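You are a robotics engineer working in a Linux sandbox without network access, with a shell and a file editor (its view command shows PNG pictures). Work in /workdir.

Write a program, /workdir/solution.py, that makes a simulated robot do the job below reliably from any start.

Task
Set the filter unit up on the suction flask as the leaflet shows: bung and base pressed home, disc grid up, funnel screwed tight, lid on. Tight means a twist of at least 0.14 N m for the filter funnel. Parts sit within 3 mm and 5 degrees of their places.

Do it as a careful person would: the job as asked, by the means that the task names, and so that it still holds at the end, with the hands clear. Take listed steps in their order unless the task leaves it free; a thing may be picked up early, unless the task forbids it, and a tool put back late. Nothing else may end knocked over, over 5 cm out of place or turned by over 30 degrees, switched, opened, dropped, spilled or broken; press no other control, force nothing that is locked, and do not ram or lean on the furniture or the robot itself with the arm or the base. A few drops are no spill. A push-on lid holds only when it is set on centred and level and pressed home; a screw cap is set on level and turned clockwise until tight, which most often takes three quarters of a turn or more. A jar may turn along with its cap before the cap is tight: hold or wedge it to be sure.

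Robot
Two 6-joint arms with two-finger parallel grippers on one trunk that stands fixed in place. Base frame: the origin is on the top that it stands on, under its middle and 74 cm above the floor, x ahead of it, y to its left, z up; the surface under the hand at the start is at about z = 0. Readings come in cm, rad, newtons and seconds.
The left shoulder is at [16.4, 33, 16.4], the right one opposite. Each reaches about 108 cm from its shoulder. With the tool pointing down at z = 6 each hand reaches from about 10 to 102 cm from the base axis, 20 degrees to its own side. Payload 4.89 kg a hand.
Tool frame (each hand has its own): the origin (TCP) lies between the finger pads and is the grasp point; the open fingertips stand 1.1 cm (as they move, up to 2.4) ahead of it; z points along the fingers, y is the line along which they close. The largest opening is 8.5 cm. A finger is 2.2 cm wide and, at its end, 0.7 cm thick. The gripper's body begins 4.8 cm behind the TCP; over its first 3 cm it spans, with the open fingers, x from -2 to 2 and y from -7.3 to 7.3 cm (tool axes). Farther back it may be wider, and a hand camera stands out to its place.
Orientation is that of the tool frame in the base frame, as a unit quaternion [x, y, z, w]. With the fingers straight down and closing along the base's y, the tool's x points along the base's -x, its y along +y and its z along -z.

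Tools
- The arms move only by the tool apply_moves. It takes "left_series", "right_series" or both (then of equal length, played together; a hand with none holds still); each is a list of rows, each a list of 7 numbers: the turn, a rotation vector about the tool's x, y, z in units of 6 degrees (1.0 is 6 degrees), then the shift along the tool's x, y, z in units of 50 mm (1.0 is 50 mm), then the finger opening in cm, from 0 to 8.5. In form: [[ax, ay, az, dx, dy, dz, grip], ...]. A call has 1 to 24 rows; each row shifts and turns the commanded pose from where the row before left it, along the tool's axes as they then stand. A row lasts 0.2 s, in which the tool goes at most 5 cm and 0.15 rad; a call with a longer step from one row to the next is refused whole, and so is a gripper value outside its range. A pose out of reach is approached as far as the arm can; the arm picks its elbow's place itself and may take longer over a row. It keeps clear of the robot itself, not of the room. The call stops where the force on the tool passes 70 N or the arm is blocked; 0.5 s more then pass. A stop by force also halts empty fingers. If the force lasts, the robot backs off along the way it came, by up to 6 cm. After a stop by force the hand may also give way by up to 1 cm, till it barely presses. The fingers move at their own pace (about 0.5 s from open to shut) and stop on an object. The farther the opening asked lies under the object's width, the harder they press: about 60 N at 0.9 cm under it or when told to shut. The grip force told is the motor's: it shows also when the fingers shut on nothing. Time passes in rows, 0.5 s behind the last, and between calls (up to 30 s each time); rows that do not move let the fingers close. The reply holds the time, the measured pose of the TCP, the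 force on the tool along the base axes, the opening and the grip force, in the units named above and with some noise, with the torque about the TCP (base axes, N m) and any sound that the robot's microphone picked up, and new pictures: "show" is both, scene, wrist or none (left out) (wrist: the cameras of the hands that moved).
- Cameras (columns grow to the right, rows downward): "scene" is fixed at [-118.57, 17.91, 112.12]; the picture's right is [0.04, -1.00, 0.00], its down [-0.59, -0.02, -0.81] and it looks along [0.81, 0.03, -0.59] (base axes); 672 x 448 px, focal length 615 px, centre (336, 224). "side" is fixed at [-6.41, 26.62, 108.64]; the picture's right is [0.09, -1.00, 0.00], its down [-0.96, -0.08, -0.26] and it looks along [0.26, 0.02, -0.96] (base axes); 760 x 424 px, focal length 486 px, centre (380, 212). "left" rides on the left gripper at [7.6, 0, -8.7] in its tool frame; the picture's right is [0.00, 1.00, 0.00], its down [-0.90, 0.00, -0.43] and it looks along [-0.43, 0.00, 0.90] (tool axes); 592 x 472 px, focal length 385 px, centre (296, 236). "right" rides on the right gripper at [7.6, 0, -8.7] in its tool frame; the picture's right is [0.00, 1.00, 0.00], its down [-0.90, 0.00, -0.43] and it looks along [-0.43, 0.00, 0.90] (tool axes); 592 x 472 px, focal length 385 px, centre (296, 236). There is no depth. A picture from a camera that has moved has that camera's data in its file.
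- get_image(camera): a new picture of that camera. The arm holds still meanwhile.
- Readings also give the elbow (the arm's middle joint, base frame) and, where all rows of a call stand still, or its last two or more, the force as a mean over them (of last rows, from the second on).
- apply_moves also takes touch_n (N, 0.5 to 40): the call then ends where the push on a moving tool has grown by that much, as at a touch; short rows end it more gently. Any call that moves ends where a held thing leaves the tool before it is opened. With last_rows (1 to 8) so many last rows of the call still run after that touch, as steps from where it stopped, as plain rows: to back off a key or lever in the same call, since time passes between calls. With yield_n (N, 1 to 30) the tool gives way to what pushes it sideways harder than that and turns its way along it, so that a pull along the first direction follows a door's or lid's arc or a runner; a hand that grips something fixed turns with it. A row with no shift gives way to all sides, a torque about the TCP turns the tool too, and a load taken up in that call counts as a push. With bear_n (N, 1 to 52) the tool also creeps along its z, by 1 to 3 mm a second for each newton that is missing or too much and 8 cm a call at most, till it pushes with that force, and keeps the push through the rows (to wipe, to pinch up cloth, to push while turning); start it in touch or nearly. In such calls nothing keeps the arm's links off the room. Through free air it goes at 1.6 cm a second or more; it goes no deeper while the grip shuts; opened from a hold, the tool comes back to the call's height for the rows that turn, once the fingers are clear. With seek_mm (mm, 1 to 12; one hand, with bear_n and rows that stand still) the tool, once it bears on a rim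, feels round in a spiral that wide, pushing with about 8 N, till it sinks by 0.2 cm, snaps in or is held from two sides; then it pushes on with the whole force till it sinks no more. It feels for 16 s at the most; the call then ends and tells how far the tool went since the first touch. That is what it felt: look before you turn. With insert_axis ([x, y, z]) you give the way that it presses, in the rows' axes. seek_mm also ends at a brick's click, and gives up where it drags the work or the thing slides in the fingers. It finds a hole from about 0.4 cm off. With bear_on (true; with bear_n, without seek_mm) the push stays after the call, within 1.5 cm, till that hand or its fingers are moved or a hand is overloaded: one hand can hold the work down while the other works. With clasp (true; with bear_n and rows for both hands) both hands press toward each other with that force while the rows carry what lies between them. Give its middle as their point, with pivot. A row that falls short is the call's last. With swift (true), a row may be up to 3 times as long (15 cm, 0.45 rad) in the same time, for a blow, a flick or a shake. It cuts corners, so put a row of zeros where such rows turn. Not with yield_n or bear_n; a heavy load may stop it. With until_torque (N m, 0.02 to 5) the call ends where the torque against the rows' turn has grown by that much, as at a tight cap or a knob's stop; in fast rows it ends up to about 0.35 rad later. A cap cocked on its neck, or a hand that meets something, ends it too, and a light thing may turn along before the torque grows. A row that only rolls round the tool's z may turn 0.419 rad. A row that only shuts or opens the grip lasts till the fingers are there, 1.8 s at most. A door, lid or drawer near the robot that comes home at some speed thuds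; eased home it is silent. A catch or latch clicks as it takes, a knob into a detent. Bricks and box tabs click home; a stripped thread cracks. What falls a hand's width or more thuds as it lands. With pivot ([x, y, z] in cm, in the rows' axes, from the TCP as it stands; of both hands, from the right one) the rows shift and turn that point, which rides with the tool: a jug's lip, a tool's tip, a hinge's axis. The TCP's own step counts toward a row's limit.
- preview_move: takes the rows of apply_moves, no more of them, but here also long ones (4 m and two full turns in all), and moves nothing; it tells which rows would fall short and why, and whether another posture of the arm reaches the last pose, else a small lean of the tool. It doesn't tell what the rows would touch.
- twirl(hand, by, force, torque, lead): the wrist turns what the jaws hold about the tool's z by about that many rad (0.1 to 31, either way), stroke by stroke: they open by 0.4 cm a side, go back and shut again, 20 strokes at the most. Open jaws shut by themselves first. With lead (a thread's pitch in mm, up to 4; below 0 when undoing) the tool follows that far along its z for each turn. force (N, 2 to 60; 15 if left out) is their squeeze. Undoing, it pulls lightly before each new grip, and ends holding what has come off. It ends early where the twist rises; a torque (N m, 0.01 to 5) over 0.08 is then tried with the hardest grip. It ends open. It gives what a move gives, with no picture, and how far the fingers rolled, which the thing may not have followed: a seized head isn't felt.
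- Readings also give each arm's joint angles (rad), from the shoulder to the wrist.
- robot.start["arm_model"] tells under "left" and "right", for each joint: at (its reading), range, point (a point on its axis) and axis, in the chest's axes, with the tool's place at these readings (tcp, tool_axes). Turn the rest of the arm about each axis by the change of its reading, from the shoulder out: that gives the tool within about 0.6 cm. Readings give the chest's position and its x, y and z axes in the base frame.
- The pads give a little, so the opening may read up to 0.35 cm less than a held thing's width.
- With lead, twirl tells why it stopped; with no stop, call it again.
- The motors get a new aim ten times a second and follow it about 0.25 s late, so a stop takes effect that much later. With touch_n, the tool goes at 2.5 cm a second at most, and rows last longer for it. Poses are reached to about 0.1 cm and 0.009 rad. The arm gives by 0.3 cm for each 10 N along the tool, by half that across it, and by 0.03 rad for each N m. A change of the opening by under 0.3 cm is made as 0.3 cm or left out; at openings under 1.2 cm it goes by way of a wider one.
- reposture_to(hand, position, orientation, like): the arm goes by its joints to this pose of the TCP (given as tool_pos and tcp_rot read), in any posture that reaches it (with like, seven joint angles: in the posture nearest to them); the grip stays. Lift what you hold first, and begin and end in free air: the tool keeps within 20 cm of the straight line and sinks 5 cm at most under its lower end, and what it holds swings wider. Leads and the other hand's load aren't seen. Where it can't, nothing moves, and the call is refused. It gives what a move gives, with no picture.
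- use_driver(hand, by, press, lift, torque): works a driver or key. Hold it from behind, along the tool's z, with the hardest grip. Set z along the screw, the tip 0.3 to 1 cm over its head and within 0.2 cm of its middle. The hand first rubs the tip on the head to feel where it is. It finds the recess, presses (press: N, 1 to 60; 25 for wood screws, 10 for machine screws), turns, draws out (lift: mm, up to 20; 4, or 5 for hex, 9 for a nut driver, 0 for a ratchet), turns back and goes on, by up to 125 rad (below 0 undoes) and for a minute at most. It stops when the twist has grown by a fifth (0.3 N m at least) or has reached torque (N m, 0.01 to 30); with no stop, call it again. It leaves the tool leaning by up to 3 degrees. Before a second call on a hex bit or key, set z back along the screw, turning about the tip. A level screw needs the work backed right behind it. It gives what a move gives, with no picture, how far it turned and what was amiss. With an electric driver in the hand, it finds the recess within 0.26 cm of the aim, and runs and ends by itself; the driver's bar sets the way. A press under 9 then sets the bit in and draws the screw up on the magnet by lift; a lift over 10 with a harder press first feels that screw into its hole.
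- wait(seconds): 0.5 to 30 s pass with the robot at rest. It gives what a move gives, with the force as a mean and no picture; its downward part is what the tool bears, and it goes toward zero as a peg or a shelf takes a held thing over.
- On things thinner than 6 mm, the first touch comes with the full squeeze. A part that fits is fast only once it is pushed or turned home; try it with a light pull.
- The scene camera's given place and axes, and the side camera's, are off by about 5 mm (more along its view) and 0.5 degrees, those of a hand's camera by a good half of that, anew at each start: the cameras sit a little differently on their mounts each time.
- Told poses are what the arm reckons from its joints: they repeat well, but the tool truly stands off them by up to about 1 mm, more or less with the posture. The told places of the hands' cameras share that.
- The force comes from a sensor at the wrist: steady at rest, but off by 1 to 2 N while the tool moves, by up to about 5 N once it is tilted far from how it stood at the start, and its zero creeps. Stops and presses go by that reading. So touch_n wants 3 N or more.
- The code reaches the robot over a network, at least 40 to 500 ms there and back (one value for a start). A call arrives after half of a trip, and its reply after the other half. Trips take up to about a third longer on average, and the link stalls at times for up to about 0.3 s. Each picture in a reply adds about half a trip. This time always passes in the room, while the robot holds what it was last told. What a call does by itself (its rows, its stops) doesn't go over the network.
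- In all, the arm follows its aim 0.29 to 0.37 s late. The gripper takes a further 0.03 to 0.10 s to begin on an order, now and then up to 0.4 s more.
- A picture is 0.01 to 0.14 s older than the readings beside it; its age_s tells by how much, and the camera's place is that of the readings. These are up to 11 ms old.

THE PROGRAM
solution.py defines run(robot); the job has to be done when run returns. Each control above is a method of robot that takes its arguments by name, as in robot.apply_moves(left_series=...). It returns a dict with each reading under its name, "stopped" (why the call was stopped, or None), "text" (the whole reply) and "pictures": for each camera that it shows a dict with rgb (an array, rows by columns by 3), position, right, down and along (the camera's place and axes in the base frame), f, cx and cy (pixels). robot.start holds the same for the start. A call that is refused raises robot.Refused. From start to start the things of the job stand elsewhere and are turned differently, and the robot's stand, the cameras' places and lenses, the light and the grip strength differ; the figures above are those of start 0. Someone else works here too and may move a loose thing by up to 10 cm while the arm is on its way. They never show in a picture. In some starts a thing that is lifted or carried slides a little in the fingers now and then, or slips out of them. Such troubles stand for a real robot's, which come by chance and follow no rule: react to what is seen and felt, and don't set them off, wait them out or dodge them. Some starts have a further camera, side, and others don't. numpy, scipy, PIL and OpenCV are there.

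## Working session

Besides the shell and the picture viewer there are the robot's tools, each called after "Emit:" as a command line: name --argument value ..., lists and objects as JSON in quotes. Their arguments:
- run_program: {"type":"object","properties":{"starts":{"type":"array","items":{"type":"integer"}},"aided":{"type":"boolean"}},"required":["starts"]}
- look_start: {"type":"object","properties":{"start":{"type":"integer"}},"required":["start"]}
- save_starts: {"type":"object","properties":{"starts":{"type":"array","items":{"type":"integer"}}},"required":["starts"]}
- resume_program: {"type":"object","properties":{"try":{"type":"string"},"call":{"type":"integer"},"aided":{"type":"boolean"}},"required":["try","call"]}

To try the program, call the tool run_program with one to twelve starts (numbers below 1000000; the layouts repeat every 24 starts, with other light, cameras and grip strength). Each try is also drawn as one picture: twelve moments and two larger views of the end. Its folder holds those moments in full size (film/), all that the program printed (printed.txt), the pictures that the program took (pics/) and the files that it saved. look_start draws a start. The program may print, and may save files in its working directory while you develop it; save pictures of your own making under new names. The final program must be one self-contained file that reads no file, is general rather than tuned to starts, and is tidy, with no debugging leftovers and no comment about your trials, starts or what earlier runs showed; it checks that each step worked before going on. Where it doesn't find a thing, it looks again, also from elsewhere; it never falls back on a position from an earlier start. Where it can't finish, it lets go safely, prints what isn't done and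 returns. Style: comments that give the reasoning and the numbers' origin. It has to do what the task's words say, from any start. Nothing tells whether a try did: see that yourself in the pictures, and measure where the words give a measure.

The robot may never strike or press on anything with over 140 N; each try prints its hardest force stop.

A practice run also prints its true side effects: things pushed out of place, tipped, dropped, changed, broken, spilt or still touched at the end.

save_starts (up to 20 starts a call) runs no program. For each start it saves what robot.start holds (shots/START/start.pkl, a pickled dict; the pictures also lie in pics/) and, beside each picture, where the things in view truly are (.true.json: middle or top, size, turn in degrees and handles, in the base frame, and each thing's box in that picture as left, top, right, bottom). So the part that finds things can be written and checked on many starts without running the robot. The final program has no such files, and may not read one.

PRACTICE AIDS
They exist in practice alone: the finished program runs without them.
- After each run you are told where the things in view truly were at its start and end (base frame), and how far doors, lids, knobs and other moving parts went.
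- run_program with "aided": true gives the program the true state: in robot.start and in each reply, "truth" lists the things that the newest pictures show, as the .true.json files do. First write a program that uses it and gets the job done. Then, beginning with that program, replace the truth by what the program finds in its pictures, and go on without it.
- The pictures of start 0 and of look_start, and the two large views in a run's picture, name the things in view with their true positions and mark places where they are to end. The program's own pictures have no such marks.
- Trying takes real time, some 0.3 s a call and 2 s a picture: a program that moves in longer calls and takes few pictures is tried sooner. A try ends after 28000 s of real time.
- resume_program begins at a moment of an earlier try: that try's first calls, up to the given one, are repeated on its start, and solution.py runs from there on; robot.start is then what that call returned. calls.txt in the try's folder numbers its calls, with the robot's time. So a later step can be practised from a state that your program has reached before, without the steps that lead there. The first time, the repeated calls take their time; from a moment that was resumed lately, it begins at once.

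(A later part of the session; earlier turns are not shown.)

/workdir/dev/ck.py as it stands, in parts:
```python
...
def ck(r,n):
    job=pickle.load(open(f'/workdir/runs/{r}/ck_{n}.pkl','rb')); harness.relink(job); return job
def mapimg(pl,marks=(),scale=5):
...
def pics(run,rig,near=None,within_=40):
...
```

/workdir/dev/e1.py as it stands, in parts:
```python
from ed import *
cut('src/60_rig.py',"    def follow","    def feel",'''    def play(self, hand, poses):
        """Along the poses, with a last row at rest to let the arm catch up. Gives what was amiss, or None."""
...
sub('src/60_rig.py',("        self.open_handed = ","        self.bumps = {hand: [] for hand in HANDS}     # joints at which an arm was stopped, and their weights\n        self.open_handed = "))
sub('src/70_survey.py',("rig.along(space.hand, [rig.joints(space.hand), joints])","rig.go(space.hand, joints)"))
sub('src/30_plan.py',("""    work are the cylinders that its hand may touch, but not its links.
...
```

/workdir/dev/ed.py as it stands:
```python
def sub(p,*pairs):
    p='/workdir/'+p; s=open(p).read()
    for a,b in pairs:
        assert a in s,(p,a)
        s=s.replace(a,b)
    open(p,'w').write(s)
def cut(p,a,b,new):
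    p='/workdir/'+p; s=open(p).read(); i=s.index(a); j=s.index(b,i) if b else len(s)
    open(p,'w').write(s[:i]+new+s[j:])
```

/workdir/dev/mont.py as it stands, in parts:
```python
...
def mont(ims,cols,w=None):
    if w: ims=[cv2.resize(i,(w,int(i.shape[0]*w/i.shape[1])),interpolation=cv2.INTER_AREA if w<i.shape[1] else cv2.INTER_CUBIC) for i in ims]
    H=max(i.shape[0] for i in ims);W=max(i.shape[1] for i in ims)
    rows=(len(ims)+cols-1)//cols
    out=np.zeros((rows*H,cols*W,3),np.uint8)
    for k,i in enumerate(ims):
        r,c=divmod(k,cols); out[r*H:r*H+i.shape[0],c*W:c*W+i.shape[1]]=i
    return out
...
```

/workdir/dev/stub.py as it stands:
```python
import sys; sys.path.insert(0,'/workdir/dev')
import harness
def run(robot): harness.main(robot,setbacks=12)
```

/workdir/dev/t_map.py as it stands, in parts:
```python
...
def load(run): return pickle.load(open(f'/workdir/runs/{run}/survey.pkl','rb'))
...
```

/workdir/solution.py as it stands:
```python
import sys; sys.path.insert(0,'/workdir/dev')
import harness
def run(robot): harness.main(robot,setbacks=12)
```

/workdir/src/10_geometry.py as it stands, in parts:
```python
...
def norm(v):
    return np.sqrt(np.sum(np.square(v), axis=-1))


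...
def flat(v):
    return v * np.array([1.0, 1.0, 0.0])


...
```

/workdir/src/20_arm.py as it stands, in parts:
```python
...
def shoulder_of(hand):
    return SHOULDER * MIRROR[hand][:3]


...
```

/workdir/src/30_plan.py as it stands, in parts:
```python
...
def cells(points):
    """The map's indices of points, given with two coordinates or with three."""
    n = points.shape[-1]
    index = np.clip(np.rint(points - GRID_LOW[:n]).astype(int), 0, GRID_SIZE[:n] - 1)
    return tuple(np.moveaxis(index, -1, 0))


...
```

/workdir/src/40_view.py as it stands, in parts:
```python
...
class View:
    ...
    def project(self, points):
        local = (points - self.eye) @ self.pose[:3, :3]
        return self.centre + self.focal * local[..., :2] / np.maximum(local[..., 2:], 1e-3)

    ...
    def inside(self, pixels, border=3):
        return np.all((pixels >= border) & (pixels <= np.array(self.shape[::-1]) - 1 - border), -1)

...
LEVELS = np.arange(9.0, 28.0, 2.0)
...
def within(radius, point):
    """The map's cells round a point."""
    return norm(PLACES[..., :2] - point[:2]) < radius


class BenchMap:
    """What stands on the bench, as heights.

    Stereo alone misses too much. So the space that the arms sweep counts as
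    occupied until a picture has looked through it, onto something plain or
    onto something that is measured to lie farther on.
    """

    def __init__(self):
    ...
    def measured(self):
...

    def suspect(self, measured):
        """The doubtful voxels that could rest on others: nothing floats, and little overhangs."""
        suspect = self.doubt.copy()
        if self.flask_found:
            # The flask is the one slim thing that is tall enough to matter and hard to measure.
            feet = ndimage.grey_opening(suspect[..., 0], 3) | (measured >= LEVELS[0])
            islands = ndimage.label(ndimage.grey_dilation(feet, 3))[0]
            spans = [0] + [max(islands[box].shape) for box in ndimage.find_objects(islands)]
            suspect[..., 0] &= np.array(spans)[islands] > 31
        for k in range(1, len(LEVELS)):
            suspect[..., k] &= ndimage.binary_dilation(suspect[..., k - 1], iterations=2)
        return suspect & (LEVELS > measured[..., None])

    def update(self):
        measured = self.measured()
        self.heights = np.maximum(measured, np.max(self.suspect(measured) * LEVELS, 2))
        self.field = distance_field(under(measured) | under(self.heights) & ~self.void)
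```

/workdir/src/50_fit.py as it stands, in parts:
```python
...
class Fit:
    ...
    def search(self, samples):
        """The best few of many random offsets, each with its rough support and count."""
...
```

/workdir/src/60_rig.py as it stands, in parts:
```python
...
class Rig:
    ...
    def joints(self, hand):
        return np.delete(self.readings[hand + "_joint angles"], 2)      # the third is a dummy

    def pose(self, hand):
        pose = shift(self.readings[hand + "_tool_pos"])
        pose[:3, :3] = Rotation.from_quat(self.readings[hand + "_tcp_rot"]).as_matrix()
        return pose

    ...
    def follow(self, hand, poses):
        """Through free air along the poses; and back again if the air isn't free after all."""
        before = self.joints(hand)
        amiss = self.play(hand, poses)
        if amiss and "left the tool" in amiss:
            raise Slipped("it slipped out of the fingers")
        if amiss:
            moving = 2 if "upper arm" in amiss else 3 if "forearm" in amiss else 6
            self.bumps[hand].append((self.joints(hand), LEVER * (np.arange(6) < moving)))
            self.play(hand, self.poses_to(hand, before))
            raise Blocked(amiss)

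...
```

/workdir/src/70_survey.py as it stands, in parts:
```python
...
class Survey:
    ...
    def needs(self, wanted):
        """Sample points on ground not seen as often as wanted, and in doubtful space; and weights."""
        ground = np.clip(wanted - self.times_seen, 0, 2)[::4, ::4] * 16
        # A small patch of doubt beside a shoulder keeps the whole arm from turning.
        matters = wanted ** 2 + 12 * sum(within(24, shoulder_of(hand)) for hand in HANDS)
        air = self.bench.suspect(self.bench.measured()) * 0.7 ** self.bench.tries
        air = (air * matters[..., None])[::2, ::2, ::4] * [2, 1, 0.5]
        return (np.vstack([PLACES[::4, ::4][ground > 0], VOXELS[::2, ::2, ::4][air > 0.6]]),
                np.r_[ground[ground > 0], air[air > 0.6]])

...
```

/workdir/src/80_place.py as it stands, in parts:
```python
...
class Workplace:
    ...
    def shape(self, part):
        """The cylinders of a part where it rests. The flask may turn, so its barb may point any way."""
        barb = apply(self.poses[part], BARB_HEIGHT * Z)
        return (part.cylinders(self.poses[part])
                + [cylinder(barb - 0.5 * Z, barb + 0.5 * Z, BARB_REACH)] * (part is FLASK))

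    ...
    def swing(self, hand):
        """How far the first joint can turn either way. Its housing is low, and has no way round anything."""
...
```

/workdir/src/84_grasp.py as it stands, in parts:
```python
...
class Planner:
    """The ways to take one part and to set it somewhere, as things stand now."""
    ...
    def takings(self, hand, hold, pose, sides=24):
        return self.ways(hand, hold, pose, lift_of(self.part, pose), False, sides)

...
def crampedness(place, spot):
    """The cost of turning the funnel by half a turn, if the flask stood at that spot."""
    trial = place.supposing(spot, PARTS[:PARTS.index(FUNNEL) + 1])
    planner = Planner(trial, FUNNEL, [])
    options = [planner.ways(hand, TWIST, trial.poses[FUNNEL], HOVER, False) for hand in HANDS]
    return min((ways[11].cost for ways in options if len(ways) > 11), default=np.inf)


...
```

```bash
cd /workdir/dev; grep "^\(142\|145\|147\|149\|151\|154\|158\|161\|185\) " ../runs/071_start164/joints.txt | sed 's/apply_moves \[[^]]*\]//'; cat > t_b.py <<'E'
from ck import *
job=ck('071_start164',143); pl=job.place; rig=job.rig
q=rig.bumps['right'][0][0]; print(q)
rig.readings['right_joint angles']=np.insert(q,2,0)
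a=mapimg(pl); import glob
b=cv2.imread(sorted(glob.glob('/workdir/runs/071_start164/pics/*scene.png'))[0]); b=cv2.resize(b,(int(b.shape[1]*a.shape[0]/b.shape[0]),a.shape[0]))
cv2.imwrite('/workdir/v/m164.png',np.hstack([a,b]))
E
python3 t_b.py; sed -n 1,150p ../src/20_arm.py
```

```text
142  [0.443, 0.379, 0.0, 1.143, 1.817, 1.506, 0.51] 1.09 8.51
145  [0.449, 0.445, 0.0, 1.0, 1.738, 1.504, 0.531] 1.09 8.51
147  [0.456, 0.333, 0.0, 0.908, 1.772, 1.504, 0.36] 1.09 8.51
149  [0.456, 0.37, 0.0, 0.731, 1.405, 1.496, 0.565] 1.09 8.51
151  [0.469, 0.211, 0.0, 0.778, 1.806, 1.501, 0.157] 1.09 8.51
154  [0.501, 0.098, 0.0, 0.845, 1.772, 1.477, -0.047] 1.09 8.51
158  [0.508, 0.335, 0.0, 1.087, 2.073, 1.531, 0.778] 1.09 8.51
161  [0.51, 0.44, 0.0, 0.75, 1.84, 1.531, 0.794] 1.09 8.51
185  [0.539, -0.188, 0.0, 0.822, 0.639, 1.578, 0.34] 2.77 8.51
[0.44 0.38 1.14 1.82 1.51 0.51]
# ---------------------------------------------------------------------------
# The arms. Link lengths and joint ranges are those of robot.start["arm_model"].
# The formulas are the right arm's; the left arm is its mirror image.
# ---------------------------------------------------------------------------

SHOULDER = np.array([6.0, -42.0, 16.4])     # where the first two joint axes meet
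UPPER_ARM, FOREARM, WRIST_LINK, TOOL_LINK = 42.5, 39.2, 10.0, 24.2
UPPER_SIDE, FORE_SIDE, WRIST_SIDE = 13.8, 0.7, 13.4     # offsets along the shoulder axis
UPPER_GIRTH = 8.1       # how far from its axis the upper arm touches things
JOINT_LOW = np.array([-2.967, -1.658, 0.035, -1.152, -2.967, -3.054])
JOINT_HIGH = np.array([2.967, 1.955, 2.862, 4.765, 2.967, 3.054])
# Plans keep off the joints' ends, and off the stretched elbow and wrist,
# where a small step of the tool needs a large one of the joints.
PLAN_LOW = np.maximum(JOINT_LOW + 0.05, [-9, -9, 0.3, -9, 0.25, -9])
PLAN_HIGH = JOINT_HIGH - [0.05, 0.05, 0.04, 0.05, 0.1, 0.05]
MIRROR = {"right": np.array([1.0, 1.0, 1.0, 1.0]), "left": np.array([1.0, -1.0, 1.0, 1.0])}
# About how many cm the arm's outline moves for one rad of each joint.
LEVER = np.array([70.0, 70.0, 55.0, 30.0, 27.0, 12.0])
WIDE_OPEN = 8.5

# The robot's fixed members, as its cameras show them: the mast's foot, plate
# and leaning pole, and each arm's foot and column.
MAST = [cylinder([0, 0, 0], [0, 0, 9], 5.8),
        cylinder([4, 0, 8], [4, 0, 11], 4.5),
        cylinder([-3, 0, 8], [-3, 0, 11], 4.2),
        cylinder([-8, 0, 8], [-8, 0, 12], 4.4),
        cylinder([0, 0, 10], [-30, 0, 130], 3.4)]
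HEAD_ROOM = [cylinder([-12, 0, 58], [-30, 0, 130], 11.5)]    # what preview_move keeps free round the pole's top
COLUMN = {hand: [cylinder([6, y, 0], [6, y, 4], 7.6),
                 cylinder([6, y, 4], [6, y, 8], 7.0),
                 cylinder([6, y, 8], [6, y, 23.3], 6.1)]
          for hand, y in (("left", 42), ("right", -42))}
FIXTURES = MAST + COLUMN["left"] + COLUMN["right"]


def mirrored(hand, poses):
    return poses * MIRROR[hand][:, None] * MIRROR[hand]


def shoulder_of(hand):
    return SHOULDER * MIRROR[hand][:3]


def links(hand, joints):
    """For each row of joints: the shoulder's place and the links' directions.

    In order: shoulder, shoulder axis, upper arm, across the upper arm,
    forearm, wrist link, and the tool's x, y and z. Any point of the arm is a
    weighted sum of these nine vectors.
    """
    q = np.atleast_2d(joints)[:, :, None]
    out = np.cos(q[:, 0]) * X + np.sin(q[:, 0]) * Y
    side = np.cos(q[:, 0]) * Y - np.sin(q[:, 0]) * X

    def leaning(a):
        return np.sin(a) * out + np.cos(a) * Z

    pitch = q[:, 1] + q[:, 2] - q[:, 3]
    wrist, down = leaning(pitch + np.pi / 2), leaning(pitch + np.pi)
    z = down * np.sin(q[:, 4]) + side * np.cos(q[:, 4])
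    across = down * np.cos(q[:, 4]) - side * np.sin(q[:, 4])
    x = -wrist * np.cos(q[:, 5]) - across * np.sin(q[:, 5])
    y = (wrist * np.sin(q[:, 5]) - across * np.cos(q[:, 5])) * MIRROR[hand][1]
    return np.stack([SHOULDER + 0 * out, side, leaning(q[:, 1]), leaning(q[:, 1] + np.pi / 2),
                     leaning(q[:, 1] + q[:, 2]), wrist, x, y, z], 1) * MIRROR[hand][:3]


def on_tool(x, y, z):
    """The weights for links() of a point of the tool frame."""
    return [1, WRIST_SIDE, UPPER_ARM, 0, FOREARM, WRIST_LINK, x, y, TOOL_LINK + z]


def tool_poses(hand, joints):
    vectors = links(hand, joints)
    poses = np.tile(np.eye(4), (len(vectors), 1, 1))
    poses[:, :3, :3] = vectors[:, 6:].transpose(0, 2, 1)
    poses[:, :3, 3] = np.array(on_tool(0, 0, 0)) @ vectors
    return poses


def joints_for(hand, poses):
    """Joints for the tool poses, with the elbow up and the wrist unflipped; NaN out of reach."""
    shape = np.shape(poses)[:-2]
    poses = mirrored(hand, np.reshape(poses, (-1, 4, 4)))
    x, z = poses[:, :3, 0], poses[:, :3, 2]
    centre = poses[:, :3, 3] - TOOL_LINK * z - SHOULDER
    with np.errstate(invalid="ignore", divide="ignore"):
        pan = np.arctan2(centre[:, 1], centre[:, 0]) - np.arcsin(WRIST_SIDE / norm(centre[:, :2]))
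        out = np.c_[np.cos(pan), np.sin(pan), 0 * pan]
        side = np.cross(Z, out)
        wrist = unit(np.cross(z, side))
        end = centre - WRIST_LINK * wrist
        far, high = np.sum(end * out, 1), end[:, 2]
        elbow = np.arccos((far ** 2 + high ** 2 - UPPER_ARM ** 2 - FOREARM ** 2)
                          / (2 * UPPER_ARM * FOREARM))
        lift = np.arctan2(far, high) - np.arctan2(FOREARM * np.sin(elbow),
                                                  UPPER_ARM + FOREARM * np.cos(elbow))
        pitch = np.arctan2(-wrist[:, 2], np.sum(wrist * out, 1))
        nod = (lift + elbow - pitch - JOINT_LOW[3]) % (2 * np.pi) + JOINT_LOW[3]
        roll = np.arctan2(-np.sum(x * np.cross(z, wrist), 1), -np.sum(x * wrist, 1))
        q = np.c_[pan, lift, elbow, nod, angle(z, side), roll]
        q[~np.all((q >= PLAN_LOW) & (q <= PLAN_HIGH), 1)] = np.nan
    return q.reshape(shape + (6,))


def fingertip(opening):
    """How far the tips stand ahead of the TCP: 1.1 cm open, 2.4 shut, on links of 5.7 cm."""
    return np.sqrt(5.7 ** 2 - (opening / 2 - 0.55) ** 2) - 3.24


def on_links(side, upper, across=0, fore=0, wrist=0):
    """The weights for links() of a point of the arm."""
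    return [1, side, upper, across, fore, wrist, 0, 0, 0]


def arm_balls(bulky):
    """Balls that cover the links: weights for links(), and radius.

    The slim ones are the arm as the cameras show it. Things are touched sooner
    than that: the bulky ones are the arm as it is measured by touch.
    """
    balls = [on_links(s, 0) + [7.0 if bulky else 6.2] for s in (5, 8, 11)]
    if bulky:
        balls += [on_links(UPPER_SIDE, u) + [UPPER_GIRTH] for u in np.linspace(-0.6, UPPER_ARM, 13)]
        balls += [on_links(UPPER_SIDE, 38) + [10.3]]    # the controller keeps this much free round the elbow
    else:
        balls += [on_links(18.6, 3.8 * np.cos(a), 3.8 * np.sin(a)) + [2.7] for a in circle(8)]
        balls += [on_links(UPPER_SIDE, u) + [5.0 if 10 < u < 33 else 6.2] for u in np.linspace(0, UPPER_ARM, 11)]
    balls += [on_links(s, UPPER_ARM) + [r] for s, r in ((15.5, 7), (11, 6.3), (7, 6.3), (2.5, 6))]
    balls += [on_links(FORE_SIDE, UPPER_ARM, fore=f) + [5.3 if bulky or f < 9 else 4.4]
              for f in np.linspace(0, FOREARM, 11)[1:-1]]
    balls += [on_links(FORE_SIDE, UPPER_ARM, fore=FOREARM - 0.5) + [6.0 if bulky else 4.4]]
    balls += [on_links(s, UPPER_ARM, fore=FOREARM) + [4.5] for s in (-1.8, 2, 6, 10)]
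    balls += [on_links(WRIST_SIDE, UPPER_ARM, fore=FOREARM, wrist=w) + [4.8 if bulky else 4.5]
              for w in (-2, 2, 6)]
    balls += [on_tool(0, 0, z) + [4.3] for z in (-27, -23.5, -20, -16, -12.5)]
    return np.array(balls)


ARM_BALLS, SEEN_BALLS = arm_balls(True), arm_balls(False)
FIRST_OF_FOREARM = int(np.argmax(ARM_BALLS[:, 4] != 0))
FIRST_OF_WRIST = int(np.argmax(ARM_BALLS[:, 4] > FOREARM - 1))
HOUSING = int(np.argmin(ARM_BALLS[:, 2]))      # the ball round the upper arm's root
BEYOND_SHOULDER = int(np.argmax(ARM_BALLS[:, 2] > 13))
# The hand camera, its bracket, and the box on the gripper's other side.
CAMERA_BALLS = np.array([[8.2, 0, -9.9, 2.3], [5, 0, -11.5, 1.6],
                         [-4.5, 0, -9.5, 2.2], [-4.5, 0, -11, 2.2]])


def gripper_balls(opening):
```

View /workdir/v/m164.png

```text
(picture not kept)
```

```bash
cd /workdir/dev; cat > t_b.py <<'E'
from ck import *
import glob
job=ck('071_start164',143); pl=job.place; rig=job.rig
for f in sorted(glob.glob('/workdir/runs/071_start164/sv_*')):
    V,F,T=pickle.load(open(f,'rb'))
    for t in T.values():
        if norm(np.array(t['centre'][:2])-[-5,-30])<25: print(f[-8:],{k:v for k,v in t.items() if k in('name','centre','size','foot_top_z')})
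pt=np.array([-9,-31,5.])
V=[v for v in pics('071_start164',rig) if v.inside(v.project(pt[None]),20)[0] and (pt-v.eye)@v.pose[:3,2]>0]
print([(v.file,v.eye.round()) for v in V])
ims=[]
for v in V[::3][:8]:
    u=v.project(pt[None])[0].astype(int); im=cv2.copyMakeBorder(v.rgb[...,::-1],80,80,80,80,0)[u[1]:u[1]+160,u[0]:u[0]+160]; ims.append(cv2.resize(im,(400,400),interpolation=cv2.INTER_CUBIC))
cv2.imwrite('/workdir/v/m164.png',mont(ims,4))
E
python3 t_b.py | sed 's/array//g'; head -3 ../runs/071_start164/joints.txt; awk '{print $10}' ../runs/071_start164/joints.txt | head -70 | tr -d '[\n'
```

```text
_280.pkl {'name': 'scrap tray', 'centre': [7.8, -12.0, 1.4], 'size': [15.0, 11.5, 2.8], 'foot_top_z': [0.0, 2.8]}
_280.pkl {'name': 'new plate', 'centre': [9.9, -29.7, 0.5], 'size': [5.4, 5.4, 0.9], 'foot_top_z': [0.0, 0.9]}
[('021_right.json', ([ 44., -19.,  72.])), ('025_right.json', ([ 39., -19.,  76.])), ('035_right.json', ([ 55., -27.,  66.])), ('037_right.json', ([ 59., -27.,  61.])), ('039_right.json', ([ 49., -27.,  70.])), ('055_left.json', ([36., 48., 75.])), ('060_right.json', ([ 25., -48.,  73.])), ('062_right.json', ([ 30., -51.,  74.])), ('064_right.json', ([ 20., -46.,  77.])), ('098_left.json', ([35., 54., 70.])), ('102_left.json', ([31., 51., 75.])), ('105_right.json', ([ 36., -40.,  65.])), ('107_right.json', ([ 41., -42.,  67.])), ('109_right.json', ([ 31., -38.,  70.])), ('112_left.json', ([37., 23., 70.])), ('114_left.json', ([42., 21., 71.])), ('116_left.json', ([32., 25., 75.])), ('341_left.json', ([69., 32., 33.])), ('343_left.json', ([69., 32., 31.])), ('345_left.json', ([69., 32., 31.])), ('352_left.json', ([69., 32., 29.]))]
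1 apply_moves [-0.602, -0.251, 0.0, 1.681, 1.428, 1.569, -0.602] [0.007, 0.255, 0.0, 1.473, 1.728, 1.571, 0.007] 8.51 8.51
3 apply_moves [-0.6, -0.25, 0.0, 1.443, 1.192, 1.569, -0.6] [0.007, 0.255, 0.0, 1.473, 1.728, 1.571, 0.007] 8.51 8.51
5 apply_moves [-0.6, -0.25, 0.0, 1.443, 1.192, 1.569, -0.6] [0.007, 0.253, 0.0, 1.208, 1.463, 1.571, 0.007] 8.51 8.51
0.007,0.007,0.007,0.009,0.009,0.009,0.009,0.009,0.007,0.007,0.009,0.007,0.009,0.009,0.007,0.014,0.012,0.014,0.014,0.014,0.014,0.014,0.014,-0.382,-0.387,-0.377,-0.377,-0.377,-0.377,-0.377,-0.377,-0.377,-0.377,0.024,0.023,0.023,0.023,0.023,0.023,0.023,0.023,0.023,0.023,-0.374,-0.379,-0.38,-0.38,-0.38,-0.379,-0.379,-0.377,-0.379,-0.379,-0.379,-0.379,-0.379,-0.379,-0.379,-0.379,-0.379,-0.379,-0.379,-0.377,-0.379,-0.377,-0.379,-0.379,-0.379,-0.379,-0.377,
```

View /workdir/v/m164.png

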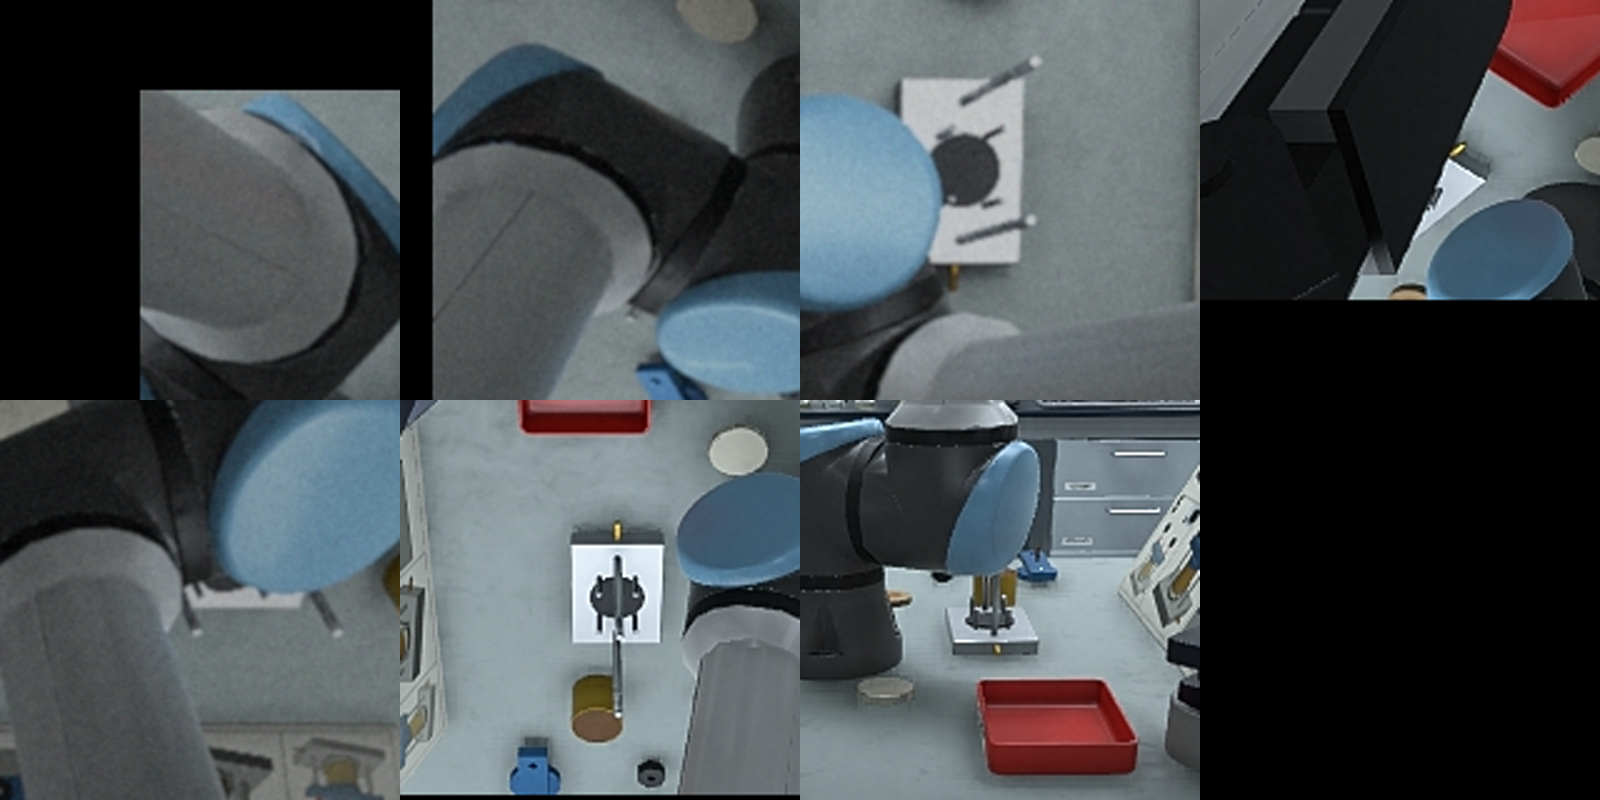

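```bash
cd /workdir/dev; cat > t_b.py <<'E'
from ck import *
job=ck('071_start164',140); pl=job.place; rig=job.rig; b=pl.bench
M=b.measured(); i0,j0=cells(np.array([-18.,-42]))
D=np.cumprod(b.doubt,2).sum(2)
for i in range(i0,i0+20): print('%4d'%(i+GRID_LOW[0]),''.join('%2d'%M[i,j] if M[i,j] else ' .' for j in range(j0,j0+20)),'|',*[''.join('#' if b.doubt[i,j,k] else '.' for j in range(j0,j0+20)) for k in range(3)],''.join('%d'%min(9,b.tries[i,j,0]) for j in range(j0,j0+20)))
p=b.points[(norm(b.points[:,:2]-[-7,-30])<4)&(b.points[:,2]>4.5)]; print(len(p),p.round(1)[:20].tolist())
E
python3 t_b.py
```

```text
 -18  . . . . . . . 2 2 . . . . . . . . . . . | .#.................. .................... .................... 39321222222222111322
 -17  . . . . . . 3 3 2 1 . . . . . . . . . . | .................... .................... .................... 66322222222222211132
 -16  . . . . . . 3 3 2 2 2 . . . . . . . . . | .................... .................... .................... 53322842222222211123
 -15  . . . .11 3 3 3 3 2 2 2 . . . . . . . . | ....##.............. .....#.............. .................... 22329982222222221111
 -14  . . . .1111 3 3 3 3 2 2 2 . . . . . . . | ....###............. ....###............. .................... 13329992222222222111
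 -13  . . . 21111 4 4 4 3 2 2 2 2 2 . . . . . | ...####............. ...####............. .................... 22399992222222222111
 -12  . . . .10 3 3 3 3 3 2 2 2 2 2 . . . . . | ....###............. ...###.............. .................... 22229992222222223111
 -11  . . . . . . . . 2 3 3 3 3 3 3 3 2 . . . | ....###............. ...###.............. .................... 22279992222222233311
 -10  . . . . . . . . 2 3 3 4 3 3 3 3 2 . . . | .....##............. .....##............. .................... 22227992222222333311
  -9  . . . . . . . . 2 3 3 4 3 3 3 3 2 . . . | ###................. .................... .................... 66827722222256333311
  -8  . . . . . . . . 2 3 3 4 3 3 3 3 2 . . . | ####.##....##....... #####.......#....... ....##.............. 34445681122986633331
  -7  . . . . . . . . 2 2 5 6 3 3 3 3 . . . . | ########...###...... ######.....###...... ##.##............... 11222568711998633333
  -6  . . . . . . . 2 2 2 3 3 2 . . . . . . . | ####.###..####...... #######...####...... ######.............. 00112246456789333333
  -5  . . . . . . . . 2 2 2 2 . . . . . . . . | #########..###...... #####..##..##....... #######...#.#....... 00000224644666333333
  -4  . . . . . . . . . . . . . . . . . . . . | ######.###.......... ###########......... #######.####........ 00000013353400000444
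  -3  . . . . . . . . . . . . . . . . . . . . | #########........... #########........... ########............ 00000001300000000004
  -2  . . . . . . . . . . . . . . . . . . . . | .................... ##.................. ##.................. 00000000000000000000
  -1  . . . . . . . . . . . . . . . . . . . . | .................... .................... .................... 00000000000000000000
   0  . . . . . . . . . . . . . . . . . . . . | .................... .................... .................... 00000000000000000000
   1  . . . . . . . . . . . . . . . . . . . . | .................... .................... .................... 00000000000000000000
16 [[-6.5, -30.5, 10.8], [-6.8, -30.2, 11.0], [-6.2, -30.5, 10.6], [-6.3, -30.3, 10.8], [-6.6, -29.9, 11.0], [-7.4, -30.8, 4.7], [-7.2, -31.3, 4.5], [-7.3, -30.7, 5.4], [-7.1, -31.1, 5.3], [-6.9, -31.6, 5.1], [-7.3, -30.6, 6.1], [-7.0, -30.9, 6.0], [-6.8, -31.4, 5.9], [-7.4, -30.6, 6.6], [-6.9, -30.8, 6.8], [-6.6, -31.1, 6.7]]
```

```bash
cd /workdir/dev; cat > t_b.py <<'E'
from ck import *
import glob,re
R={}
for d in sorted(glob.glob('/workdir/runs/0[567][0125]_start*')):
    ns=sorted(int(re.search(r'ck_(\d+)',f)[1]) for f in glob.glob(d+'/ck_*'))
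    if len(ns)<2 or ns[0]>0: continue
    R[int(d.split('start')[-1])]=(d.split('/')[-1],ns[1])
pickle.dump(R,open('/workdir/v/R.pkl','wb'))
for s in sorted(R,key=lambda s:(s%24,s)):
    job=ck(*R[s]); b=job.place.bench; b.update(); M=b.measured()
    add=b.doubt[...,0]&(ndimage.grey_dilation(M,3)>0)&(ndimage.grey_dilation(b.heights,5)<9)&(within(23,shoulder_of('left'))|within(23,shoulder_of('right')))
    L,n=ndimage.label(ndimage.grey_dilation(add,3)); o=[]
    for k in range(1,n+1):
        m=(L==k)&add; p=PLACES[m].mean(0); P=b.points[b.points[:,2]>8]; npts=(L[cells(P[:,:2])]==k).sum()
        o.append(f'({p[0]:.0f},{p[1]:.0f})n{m.sum()}/{b.doubt[...,1][L==k].sum()} m{M[L==k].max():.0f} t{b.tries[...,0][m].max()} p{npts};')
    print(s%24,s,*o)
E
python3 t_b.py | awk 'NF>2'
```

```text
0 120 (-7,-43)n1/3 m4 t4 p0;
1 121 (22,-50)n4/2 m2 t6 p0; (26,49)n4/0 m5 t16 p0; (28,-37)n1/6 m2 t8 p0;
1 145 (24,-50)n2/1 m2 t10 p0; (26,-38)n2/0 m2 t13 p0;
3 123 (0,20)n2/7 m2 t5 p0;
3 147 (0,20)n4/11 m2 t8 p0;
4 124 (-15,-41)n7/12 m8 t11 p3; (-7,-31)n33/36 m7 t9 p0;
4 148 (-7,-32)n39/37 m5 t6 p0;
5 125 (-15,35)n5/9 m4 t3 p0;
6 102 (-15,36)n5/15 m2 t3 p0; (-4,-45)n1/1 m1 t3 p0;
6 126 (-15,34)n3/7 m2 t3 p0; (-0,21)n5/4 m3 t5 p0;
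6 150 (-1,-21)n1/1 m8 t11 p0;
7 103 (-15,36)n5/10 m3 t3 p0; (0,20)n1/5 m2 t5 p0;
7 127 (-16,37)n5/13 m2 t3 p0;
9 129 (-10,28)n2/2 m2 t0 p0;
11 155 (-15,34)n3/7 m2 t3 p0;
12 132 (-5,48)n2/3 m2 t5 p0;
14 110 (21,-59)n1/0 m2 t6 p0; (24,-36)n42/31 m8 t13 p32;
14 134 (21,-36)n2/2 m3 t9 p0; (23,-30)n22/19 m8 t10 p26; (25,-46)n16/15 m6 t9 p0; (25,37)n1/0 m5 t15 p0;
15 111 (23,-50)n4/6 m5 t8 p0; (27,-38)n5/14 m2 t11 p0;
15 135 (26,-32)n4/4 m6 t9 p0;
15 159 (23,53)n6/1 m5 t8 p0; (27,47)n1/0 m4 t9 p0; (28,-37)n1/7 m2 t11 p0;
16 112 (-8,-34)n16/7 m4 t3 p0; (-10,-44)n4/13 m2 t2 p0;
16 136 (-13,-34)n4/7 m4 t6 p0; (-10,-42)n6/11 m3 t5 p0; (-6,-28)n12/14 m4 t6 p2; (-2,50)n4/9 m2 t3 p0;
16 160 (-7,-31)n19/24 m3 t5 p0;
17 161 (-14,32)n1/4 m3 t3 p0;
19 115 (-15,36)n8/20 m2 t3 p0; (-12,28)n2/8 m2 t3 p0; (-2,62)n1/2 m2 t4 p0;
19 139 (-15,35)n5/10 m2 t3 p0;
19 163 (-16,38)n2/7 m2 t3 p0;
20 116 (-11,-34)n26/32 m7 t3 p3; (26,44)n1/0 m4 t13 p0;
20 164 (-6,-32)n22/24 m6 t9 p5;
23 143 (0,-48)n1/0 m2 t5 p0; (5,57)n1/0 m2 t11 p0;
```

```bash
cd /workdir/dev; cat > /tmp/e.py <<'E'
import sys; sys.path.insert(0,'/workdir/dev')
from ed import *
sub('src/40_view.py',('''            # The flask is the one slim thing that is tall enough to matter and hard to measure.
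''','''            # Apart from the flask, what is tall and has nothing measured at its foot is as wide as a leaflet.
'''),
('''        return suspect & (LEVELS > measured[..., None])
''','''        # Stereo misses thin rods, which stand on some things up to about the flask's height.
        rods = self.doubt[..., 0] & self.doubt[..., 1] & (ndimage.grey_dilation(measured, 3) > 0)
        rods &= 9 * ndimage.uniform_filter(1.0 * rods, 3) > 2.5
        suspect[rods, :3] = self.doubt[rods, :3]
        return suspect & (LEVELS > measured[..., None])
'''))
sub('src/60_rig.py',('''            moving = 2 if "upper arm" in amiss else 3 if "forearm" in amiss else 6
''','''            # The joints that have a say in where that link is. The upper arm's root has only the first.
            text, panned = self.readings["text"], abs(self.joints(hand)[0] - before[0]) > 0.03
            moving = 2 - panned if "upper arm" in text else 3 if "forearm" in text else 6
'''))
E
python3 /tmp/e.py; cat > t_b.py <<'E'
from ck import *
R=pickle.load(open('/workdir/v/R.pkl','rb'))
src=open('/workdir/v/src_bak6/40_view.py').read(); import textwrap
ns={}; exec(textwrap.dedent(src[src.index('    def suspect'):src.index('    def update')]),globals(),ns); old,new=ns['suspect'],BenchMap.suspect
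for s in sorted(R,key=lambda s:(s%24,s))[int(sys.argv[1])::2]:
    job=ck(*R[s]); pl=job.place; b=pl.bench; res=[]
    for f in old,new:
        BenchMap.suspect=f; b.update(); H=b.heights.copy()
        sw=np.clip([pl.swing(h) for h in HANDS],-2.9,2.9).round(1).ravel().tolist()
        c=round(crampedness(pl,flat(pl.last_seen[FLASK])),1)
        n=[sum(bool(P.takings(h,hold,pl.poses[p],8)) for h in HANDS for hold in HOLDS[p][::2]) for p in PARTS[2:] if p in pl.poses for P in [Planner(pl,p,[])]]
        res.append((sw,float(c),n,H))
    if res[0][:3]!=res[1][:3]: print(s%24,s,int((res[1][3]>res[0][3]).sum()),*[f'{a}->{b}' for a,b in zip(res[0][:3],res[1][:3]) if a!=b],flush=True)
E
python3 t_b.py 0 > /tmp/o0 & python3 t_b.py 1 > /tmp/o1; wait; sort -n /tmp/o0 /tmp/o1
```

```text
1 121 98 [-2.9, 2.9, -1.2, 0.7]->[-2.9, 2.9, -1.0, 0.7]
3 147 40 [-2.9, 0.7, -1.1, 2.9]->[-2.9, 0.1, -1.1, 2.9]
4 124 78 [-1.8, 2.9, -2.9, 0.9]->[-1.8, 2.9, -2.9, 0.1] [11, 4, 7, 8]->[7, 4, 7, 4]
4 148 52 [-1.7, 2.9, -2.9, 1.0]->[-1.7, 2.9, -2.9, 0.2] [11, 6, 10, 8]->[7, 4, 7, 4]
6 102 143 [-2.9, 2.9, -1.8, -0.2]->[-2.9, 1.1, -1.8, -0.2]
7 103 95 [2, 5, 6, 6]->[2, 4, 6, 6]
7 127 108 [-2.9, 2.9, -1.6, -0.0]->[-2.9, 1.1, -1.6, -0.0] 0.2->2.4
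7 151 121 [4, 5, 6, 8]->[4, 4, 6, 8]
14 110 117 [-2.5, 2.9, -1.9, 2.9]->[-2.5, 2.9, -0.8, 2.9]
14 158 67 [-2.9, 2.9, -0.9, 0.8]->[-2.9, 2.9, -0.8, 0.8]
15 135 117 [-2.9, 2.9, -1.1, 0.8]->[-2.9, 2.9, -1.0, 0.8]
16 112 32 [-2.0, 2.9, -2.9, 0.4]->[-2.0, 2.9, -2.9, 0.1]
16 160 30 [-1.9, 2.9, -2.9, 1.0]->[-1.9, 2.9, -2.9, 0.2] [2, 6, 11, 8]->[2, 4, 11, 4]
19 139 52 [-2.9, 2.9, -0.6, 0.1]->[-2.9, 1.1, -0.6, 0.1] [2, 0, 4, 5]->[2, 0, 3, 5]
20 116 39 [-1.1, 2.9, -2.9, 1.1]->[-1.1, 2.9, -2.9, 0.7] [8, 5, 8, 4]->[4, 4, 8, 4]
20 164 23 [-0.9, 2.7, -2.9, 1.0]->[-0.9, 2.7, -2.9, 0.2] [0, 3, 4]->[0, 2, 4]Traceback (most recent call last):
  File "/workdir/dev/t_b.py", line 10, in <module>
    c=round(crampedness(pl,flat(pl.last_seen[FLASK])),1)
                                ~~~~~~~~~~~~^^^^^^^
KeyError: <lib.Part object at 0x7f794b454050>
```

```bash
cd /workdir/dev; sed -i 's/suspect\[rods, :3\] = self.doubt\[rods, :3\]/suspect[rods, :2] = True/' ../src/40_view.py; cat > t_c.py <<'E'
from ck import *
R=pickle.load(open('/workdir/v/R.pkl','rb'))
for s,h,c in (116,'right',[-16.,-40]),(136,'right',[-16.,-40]),(127,'left',[-20.,24]):
    job=ck(*R[s]); pl=job.place; rig=job.rig; b=pl.bench; b.update(); j0_=ck(R[s][0],0)
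    M=b.measured(); i0,j0=cells(np.array(c)); print(s,j0_.rig.joints(h),rig.joints(h),pl.swing(h))
    for i in range(i0,i0+14): print('%4d'%(i+GRID_LOW[0]),*[''.join('%2d'%A[i,j] if A[i,j] else ' .' for j in range(j0,j0+17))+'|' for A in (M,b.heights)],*[''.join('#' if b.doubt[i,j,k] else '.' for j in range(j0,j0+17)) for k in range(2)])
E
python3 t_c.py
```

```text
116 [0.01 0.26 1.47 1.73 1.57 0.01] [ 0.01  0.    0.7   0.7   1.57 -0.74] [np.float64(-4.4430000000000005), np.float64(0.807)]
 -16  . . . . 2 2 1 1 1 . . . . . . . .|  . . . . 2 2 1 1 1 . . . . . . . .| ###...##......... ..#..............
 -15  . . . . 2 2 3 1 1 1 . . . . . . .|  .111111 2 2 3 1 1 1 . . . . . . .| #########........ .###.............
 -14  . . 8 7 7 4 4 2 1 1 1 . . . . . .| 11111111111111 2 1 1 1 . . . . . .| ########......... #######..........
 -13  . 5 9 7 3 3 3 2 2 1 1 1 . . . . .| 1111111111111111 2 1 1 1 . . . . .| ########......... ########.........
 -12  . 6 9 3 3 3 3 2 2 2 2 2 2 2 . . .|  . 6111111111111 2 2 2 2 2 2 . . .| .#######......... ..#######........
 -11  . . 3 3 3 3 3 3 3 2 2 2 2 2 . . .|  . . 31111 3 3 3 3 2 2 2 2 2 . . .| ..###............ ...###.#.........
 -10  . . 3 3 3 3 3 3 3 3 2 2 2 2 1 . .|  . . 3 3 3 3 3 3 3 3 2 2 2 2 1 . .| ..####........... .................
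  -9  . . . 3 . . . . . 3 3 3 2 2 1 . .|  . . . 3 . . . . . 3 3 3 2 2 1 . .| ..###...##....... #...##...........
  -8  . . . . . . . . . . . . . 1 . . .|  . . . . . . . . . . . . . 1 . . .| ..####.#####..... #...##...##......
  -7  . . . . . . . . . . . . . . . . .|  . . . . . . . . . . . . . . . . .| ..###########.... ##..########.....
  -6  . . . . . . . . . . . . . . . . .|  . . . . . . . . . . . . . . . . .| ...#############. ....##########.#.
  -5  . . . . . . . . . . . . . . . . .|  . . . . . . . . . . . . . . . . .| ....############# .....############
  -4  . . . . . . . . . . . . . . . . .|  . . . . . . . . . . . . . . . . .| ##########.....## ###.#.####.....##
  -3  . . . . . . . . . . . . . . . . .|  . . . . . . . . . . . . . . . . .| #######.......... #######..........
136 [0.01 0.25 1.48 1.73 1.57 0.01] [ 0.01 -0.02  0.72  0.7   1.57  2.39] [np.float64(-4.140000000000001), np.float64(0.21000000000000002)]
 -16  . 3 3 3 3 3 2 2 1 . . . . . . . .|  . 3 3 3 3 3 2 2 1 . . . . . . . .| ###.............. .................
 -15  . 5 5 7 3 3 2 2 2 2 . . . . . . .|  . 51111 3 3 2 2 2 2 . . . . . . .| ####............. ..##.............
 -14  .10 9 9 4 4 4 2 2 2 2 . . . . . .|  .1111111111 4 2 2 2 2 . . . . . .| #######.......... .#####...........
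 -13  31010 9 4 4 4 3 3 3 3 3 3 . . . .|  3111111111111 3 3 3 3 3 3 . . . .| ########......... .######..........
 -12  3 61110 3 3 3 3 3 3 3 3 3 3 . . .|  311111111 311 3 3 3 3 3 3 3 . . .| .####.#.......... .#########.......
 -11  3 3 410 3 3 3 3 3 3 3 3 3 3 . . .|  3 3 411 3 3 3 3 3 3 3 3 3 3 . . .| ..##............. ...##...#........
 -10  3 3 4 3 3 3 3 3 3 3 3 3 3 3 2 . .|  3 3 4 3 3 3 3 3 3 3 3 3 3 3 2 . .| ....#............ .................
  -9  . . . . . . . . . 4 3 3 3 3 2 . .|  . . . . . . . . . 4 3 3 3 3 2 . .| ................. #................
  -8  . . . . . . . . . . . . 2 3 2 . .|  . . . . . . . . . . . . 2 3 2 . .| .......####...... ##...............
  -7  . . . . . . . . . . . . . 3 2 . .|  . . . . . . . . . . . . . 3 2 . .| ...##########.... ##.......###.....
  -6  . . . . . . . . . . . . . . 3 . .|  . . . . . . . . . . . .1111 3 . .| ################. ##...#########...
  -5  . . . . . . . . . . . . . . . . .|  . . . . . . . . . . . . .1111 . .| ################. ################.
  -4  . . . . . . . . . . . . . . . . .|  . . . . . . . . . . . . . . . . .| ##########.....## ##########.....##
  -3  . . . . . . . . . . . . . . . . .|  . . . . . . . . . . . . . . . . .| #######.......... #######..........
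127 [0.57 0.45 1.11 1.56 1.57 0.57] [ 0.98  0.85  0.71  1.55  1.57 -2.42] [np.float64(-3.966), np.float64(5.934)]
 -20  31010 9 3 3 . . . . . 2 2 2 . . .| 11111111111111 . . . . 2 2 2 . . .| #######.......... #######..........
 -19  31010 9 3 3 . . . . . 2 2 2 . . .| 11111111111111 . . . . 2 2 2 . . .| #######.......... #######..........
 -18 101010 9 . . . . . . 2 2 2 2 2 . .| 11111111111111 . . . 2 2 2 2 2 . .| #######....#..... ########.........
 -17 101010 9 . . . . . . 1 1 2 2 2 . .| 1111111111 . . . . . 111 2 2 2 . .| ########..##..### ########...#.....
 -16 101010 . . . . . . . . 1 2 . . . .| 1111111111 . . . . .1111 2 . . . .| ############.#### ######.#..###.###
 -15 101010 . . . . . . . . . . . . . .| 11111111 . . . . . .1111 . . . . .| ############..### ######.##.###.###
 -14  2 2 3 . . . . . . . . . . . . . .|  2111111 . . . . . . . . . . . . .| .##########...### ######.##.#...###
 -13  2 2 3 . . . . . . . . . . . . . .|  2 21111 . . . . . . . . . . . . .| ..#########....## ###########...###
 -12  2 2 3 . . . . . . . . . . . . . .|  2111111 . . . . . . . . . . . . .| .###########..### ###########.....#
 -11  2 2 3 . . . . . . . . . . . . . .|  21111 . . . . . . . . . . . . . .| .##........#####. .##........#..###
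 -10  2 2 3 1 . . . . . . . . . . . . .|  211 3 1 . . . . . . . . . . . . .| ##...........#... .#...........###.
  -9  2 2 2 2 1 . . . . . . . . . . . .|  2 2 2 2 1 . . . . . . . . . . . .| ................. .................
  -8  2 2 2 2 1 . . . . . . . . . . . .|  2 2 2 2 1 . . . . . . . . . . . .| ................. .................
  -7  2 2 2 3 3 . . . . . . . . . . . .|  2 2 2 3 3 . . . . . . . . . . . .| ................. .................
```

```bash
cd /workdir/dev; cat > /tmp/e.py <<'E'
import sys; sys.path.insert(0,'/workdir/dev')
from ed import *
sub('src/40_view.py',('''        # Stereo misses thin rods, which stand on some things up to about the flask's height.
        rods = self.doubt[..., 0] & self.doubt[..., 1] & (ndimage.grey_dilation(measured, 3) > 0)
''','''        # Some things bear thin rods of about the flask's height. Beside an arm, which hides much, stereo misses them.
        rods = self.doubt[..., 0] & self.doubt[..., 1] & (ndimage.grey_dilation(measured, 9) > 0) & BY_A_SHOULDER
'''),
('''class BenchMap:''','''BY_A_SHOULDER = within(24, shoulder_of("left")) | within(24, shoulder_of("right"))      # what its housing sweeps


class BenchMap:'''))
sub('src/70_survey.py',('12 * sum(within(24, shoulder_of(hand)) for hand in HANDS)','12 * BY_A_SHOULDER'))
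E
python3 /tmp/e.py; sed -i 's/    job=ck(\*R\[s\]); pl=job.place; b=pl.bench; res=\[\]/&\n    if FLASK not in pl.last_seen: continue/' t_b.py; python3 t_b.py 0 > /tmp/o0 & python3 t_b.py 1 > /tmp/o1; wait; sort -n /tmp/o0 /tmp/o1 | tr -d ,
```

```text
1 121 29 [-2.9 2.9 -1.2 0.7]->[-2.9 2.9 -1.0 0.7]
4 124 67 [-1.8 2.9 -2.9 0.9]->[-1.8 2.9 -2.9 0.2] [11 4 7 8]->[7 4 7 4]
4 148 81 [-1.7 2.9 -2.9 1.0]->[-1.7 2.9 -0.4 0.2] [11 6 10 8]->[7 4 7 4]
5 125 21 [-2.9 2.2 -0.6 0.0]->[-2.9 0.8 -0.6 0.0] [3 6 7 2]->[3 6 0 0]
6 102 63 [-2.9 2.9 -1.8 -0.2]->[-2.9 0.9 -1.8 -0.2] 0.2->inf [0 2 9 6]->[0 2 0 4]
6 126 29 [-2.9 2.9 -1.7 0.2]->[-2.9 0.9 -1.7 0.2] 0.2->1.7 [4 4 9 6]->[4 4 9 4]
7 103 21 [-2.9 2.9 -1.6 0.1]->[-2.9 0.9 -1.6 0.1] 0.4->inf [2 5 6 6]->[2 4 6 6]
7 127 39 [-2.9 2.9 -1.6 -0.0]->[-2.9 1.0 -1.6 -0.0] 0.2->inf
10 154 12 [-2.6 0.3 -2.9 2.9]->[-2.6 0.3 -0.0 2.9] 0.2->1.2 [4 2 1 4]->[4 0 0 0]
11 131 16 [-2.7 1.1 -0.9 0.1]->[-2.7 1.0 -0.9 0.1] [5 6 11 8]->[5 6 9 8]
11 155 37 [-2.9 2.9 -0.8 0.2]->[-2.9 1.0 -0.8 0.2] [5 6 12 8]->[5 4 6 4]
14 110 38 [-2.5 2.9 -1.9 2.9]->[-2.5 2.9 -0.8 2.9]
14 134 51 [-2.9 2.9 -0.9 0.9]->[-2.9 2.9 -0.7 0.9]
14 158 18 [-2.9 2.9 -0.9 0.8]->[-2.9 2.9 -0.8 0.8]
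15 111 36 [-2.9 2.9 -1.1 0.8]->[-2.9 0.9 -1.1 0.8] 0.2->0.4 [1 0 7 7]->[0 0 7 7]
15 135 40 [-2.9 2.9 -1.1 0.8]->[-2.9 2.9 -1.0 0.8]
15 159 29 [-0.6 2.9 -1.2 2.9]->[-0.6 2.9 -1.1 2.9]
16 112 53 [-2.0 2.9 -2.9 0.4]->[-2.0 2.9 -0.3 0.2]
16 136 92 [-1.8 2.5 -2.9 0.9]->[-1.8 1.4 -0.3 0.2] [0 2 10 8]->[0 2 10 4]
16 160 92 [-1.9 2.9 -2.9 1.0]->[-1.9 2.9 -0.3 0.2] [2 6 11 8]->[2 4 11 4]
19 115 32 [-2.9 2.9 -0.8 -0.0]->[-2.9 0.9 -0.8 -0.0] [4 8 3]->[4 4 3]
19 139 18 [-2.9 2.9 -0.6 0.1]->[-2.9 1.3 -0.6 0.1]
19 163 16 [-2.9 2.9 -0.9 0.1]->[-2.9 1.1 -0.9 0.1]
20 116 76 [-1.1 2.9 -2.9 1.1]->[-1.1 2.9 -0.3 0.2] [8 5 8 4]->[4 4 8 4]
20 164 46 [-0.9 2.7 -2.9 1.0]->[-0.9 2.7 -2.9 0.2] [0 3 4]->[0 2 4]
```

```bash
cd /workdir/dev; cat > /tmp/e.py <<'E'
import sys; sys.path.insert(0,'/workdir/dev')
from ed import *
sub('src/40_view.py',('''    def suspect(self, measured):
        """The doubtful voxels that could rest on others: nothing floats, and little overhangs."""
''','''    def suspect(self, measured, beyond=1):
        """The doubtful voxels that could rest on others: nothing floats, and little overhangs.

        beyond is by how many cm a thing may go on past what was measured of it.
        """
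'''),
('''        rods = self.doubt[..., 0] & self.doubt[..., 1] & (ndimage.grey_dilation(measured, 9) > 0) & BY_A_SHOULDER
''','''        rods = self.doubt[..., :2].all(2) & (ndimage.grey_dilation(measured, 2 * beyond + 1) > 0) & BY_A_SHOULDER
'''))
sub('src/70_survey.py',('12 * BY_A_SHOULDER','20 * BY_A_SHOULDER'),('suspect(self.bench.measured())','suspect(self.bench.measured(), 5)'))
E
python3 /tmp/e.py; python3 t_b.py 0 > /tmp/o0 & python3 t_b.py 1 > /tmp/o1; wait; sort -n /tmp/o0 /tmp/o1 | tr -d ,; cd ..; cp dev/stub.py solution.py
```

```text
1 121 24 [-2.9 2.9 -1.2 0.7]->[-2.9 2.9 -1.0 0.7]
4 124 51 [-1.8 2.9 -2.9 0.9]->[-1.8 2.9 -2.9 0.2] [11 4 7 8]->[7 4 7 4]
4 148 37 [-1.7 2.9 -2.9 1.0]->[-1.7 2.9 -2.9 0.2] [11 6 10 8]->[7 4 7 4]
6 102 5 [-2.9 2.9 -1.8 -0.2]->[-2.9 1.3 -1.8 -0.2]
7 103 4 [2 5 6 6]->[2 4 6 6]
7 127 5 0.2->1.1
14 110 31 [-2.5 2.9 -1.9 2.9]->[-2.5 2.9 -0.8 2.9]
14 134 51 [-2.9 2.9 -0.9 0.9]->[-2.9 2.9 -0.7 0.9]
14 158 18 [-2.9 2.9 -0.9 0.8]->[-2.9 2.9 -0.8 0.8]
15 135 28 [-2.9 2.9 -1.1 0.8]->[-2.9 2.9 -1.0 0.8]
15 159 28 [-0.6 2.9 -1.2 2.9]->[-0.6 2.9 -1.1 2.9]
16 112 28 [-2.0 2.9 -2.9 0.4]->[-2.0 2.9 -2.9 0.2]
16 136 27 [-1.8 2.5 -2.9 0.9]->[-1.8 1.7 -2.9 0.2] [0 2 10 8]->[0 2 10 4]
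16 160 25 [-1.9 2.9 -2.9 1.0]->[-1.9 2.9 -2.9 0.2] [2 6 11 8]->[2 4 11 4]
19 115 10 [-2.9 2.9 -0.8 -0.0]->[-2.9 1.3 -0.8 -0.0]
20 116 26 [-1.1 2.9 -2.9 1.1]->[-1.1 2.9 -2.9 0.8] [8 5 8 4]->[4 4 8 4]
20 164 23 [-0.9 2.7 -2.9 1.0]->[-0.9 2.7 -2.9 0.2] [0 3 4]->[0 2 4]
```

```bash
cd /workdir; cat solution.py
```

```text
import sys; sys.path.insert(0,'/workdir/dev')
import harness
def run(robot): harness.main(robot,setbacks=12)
```

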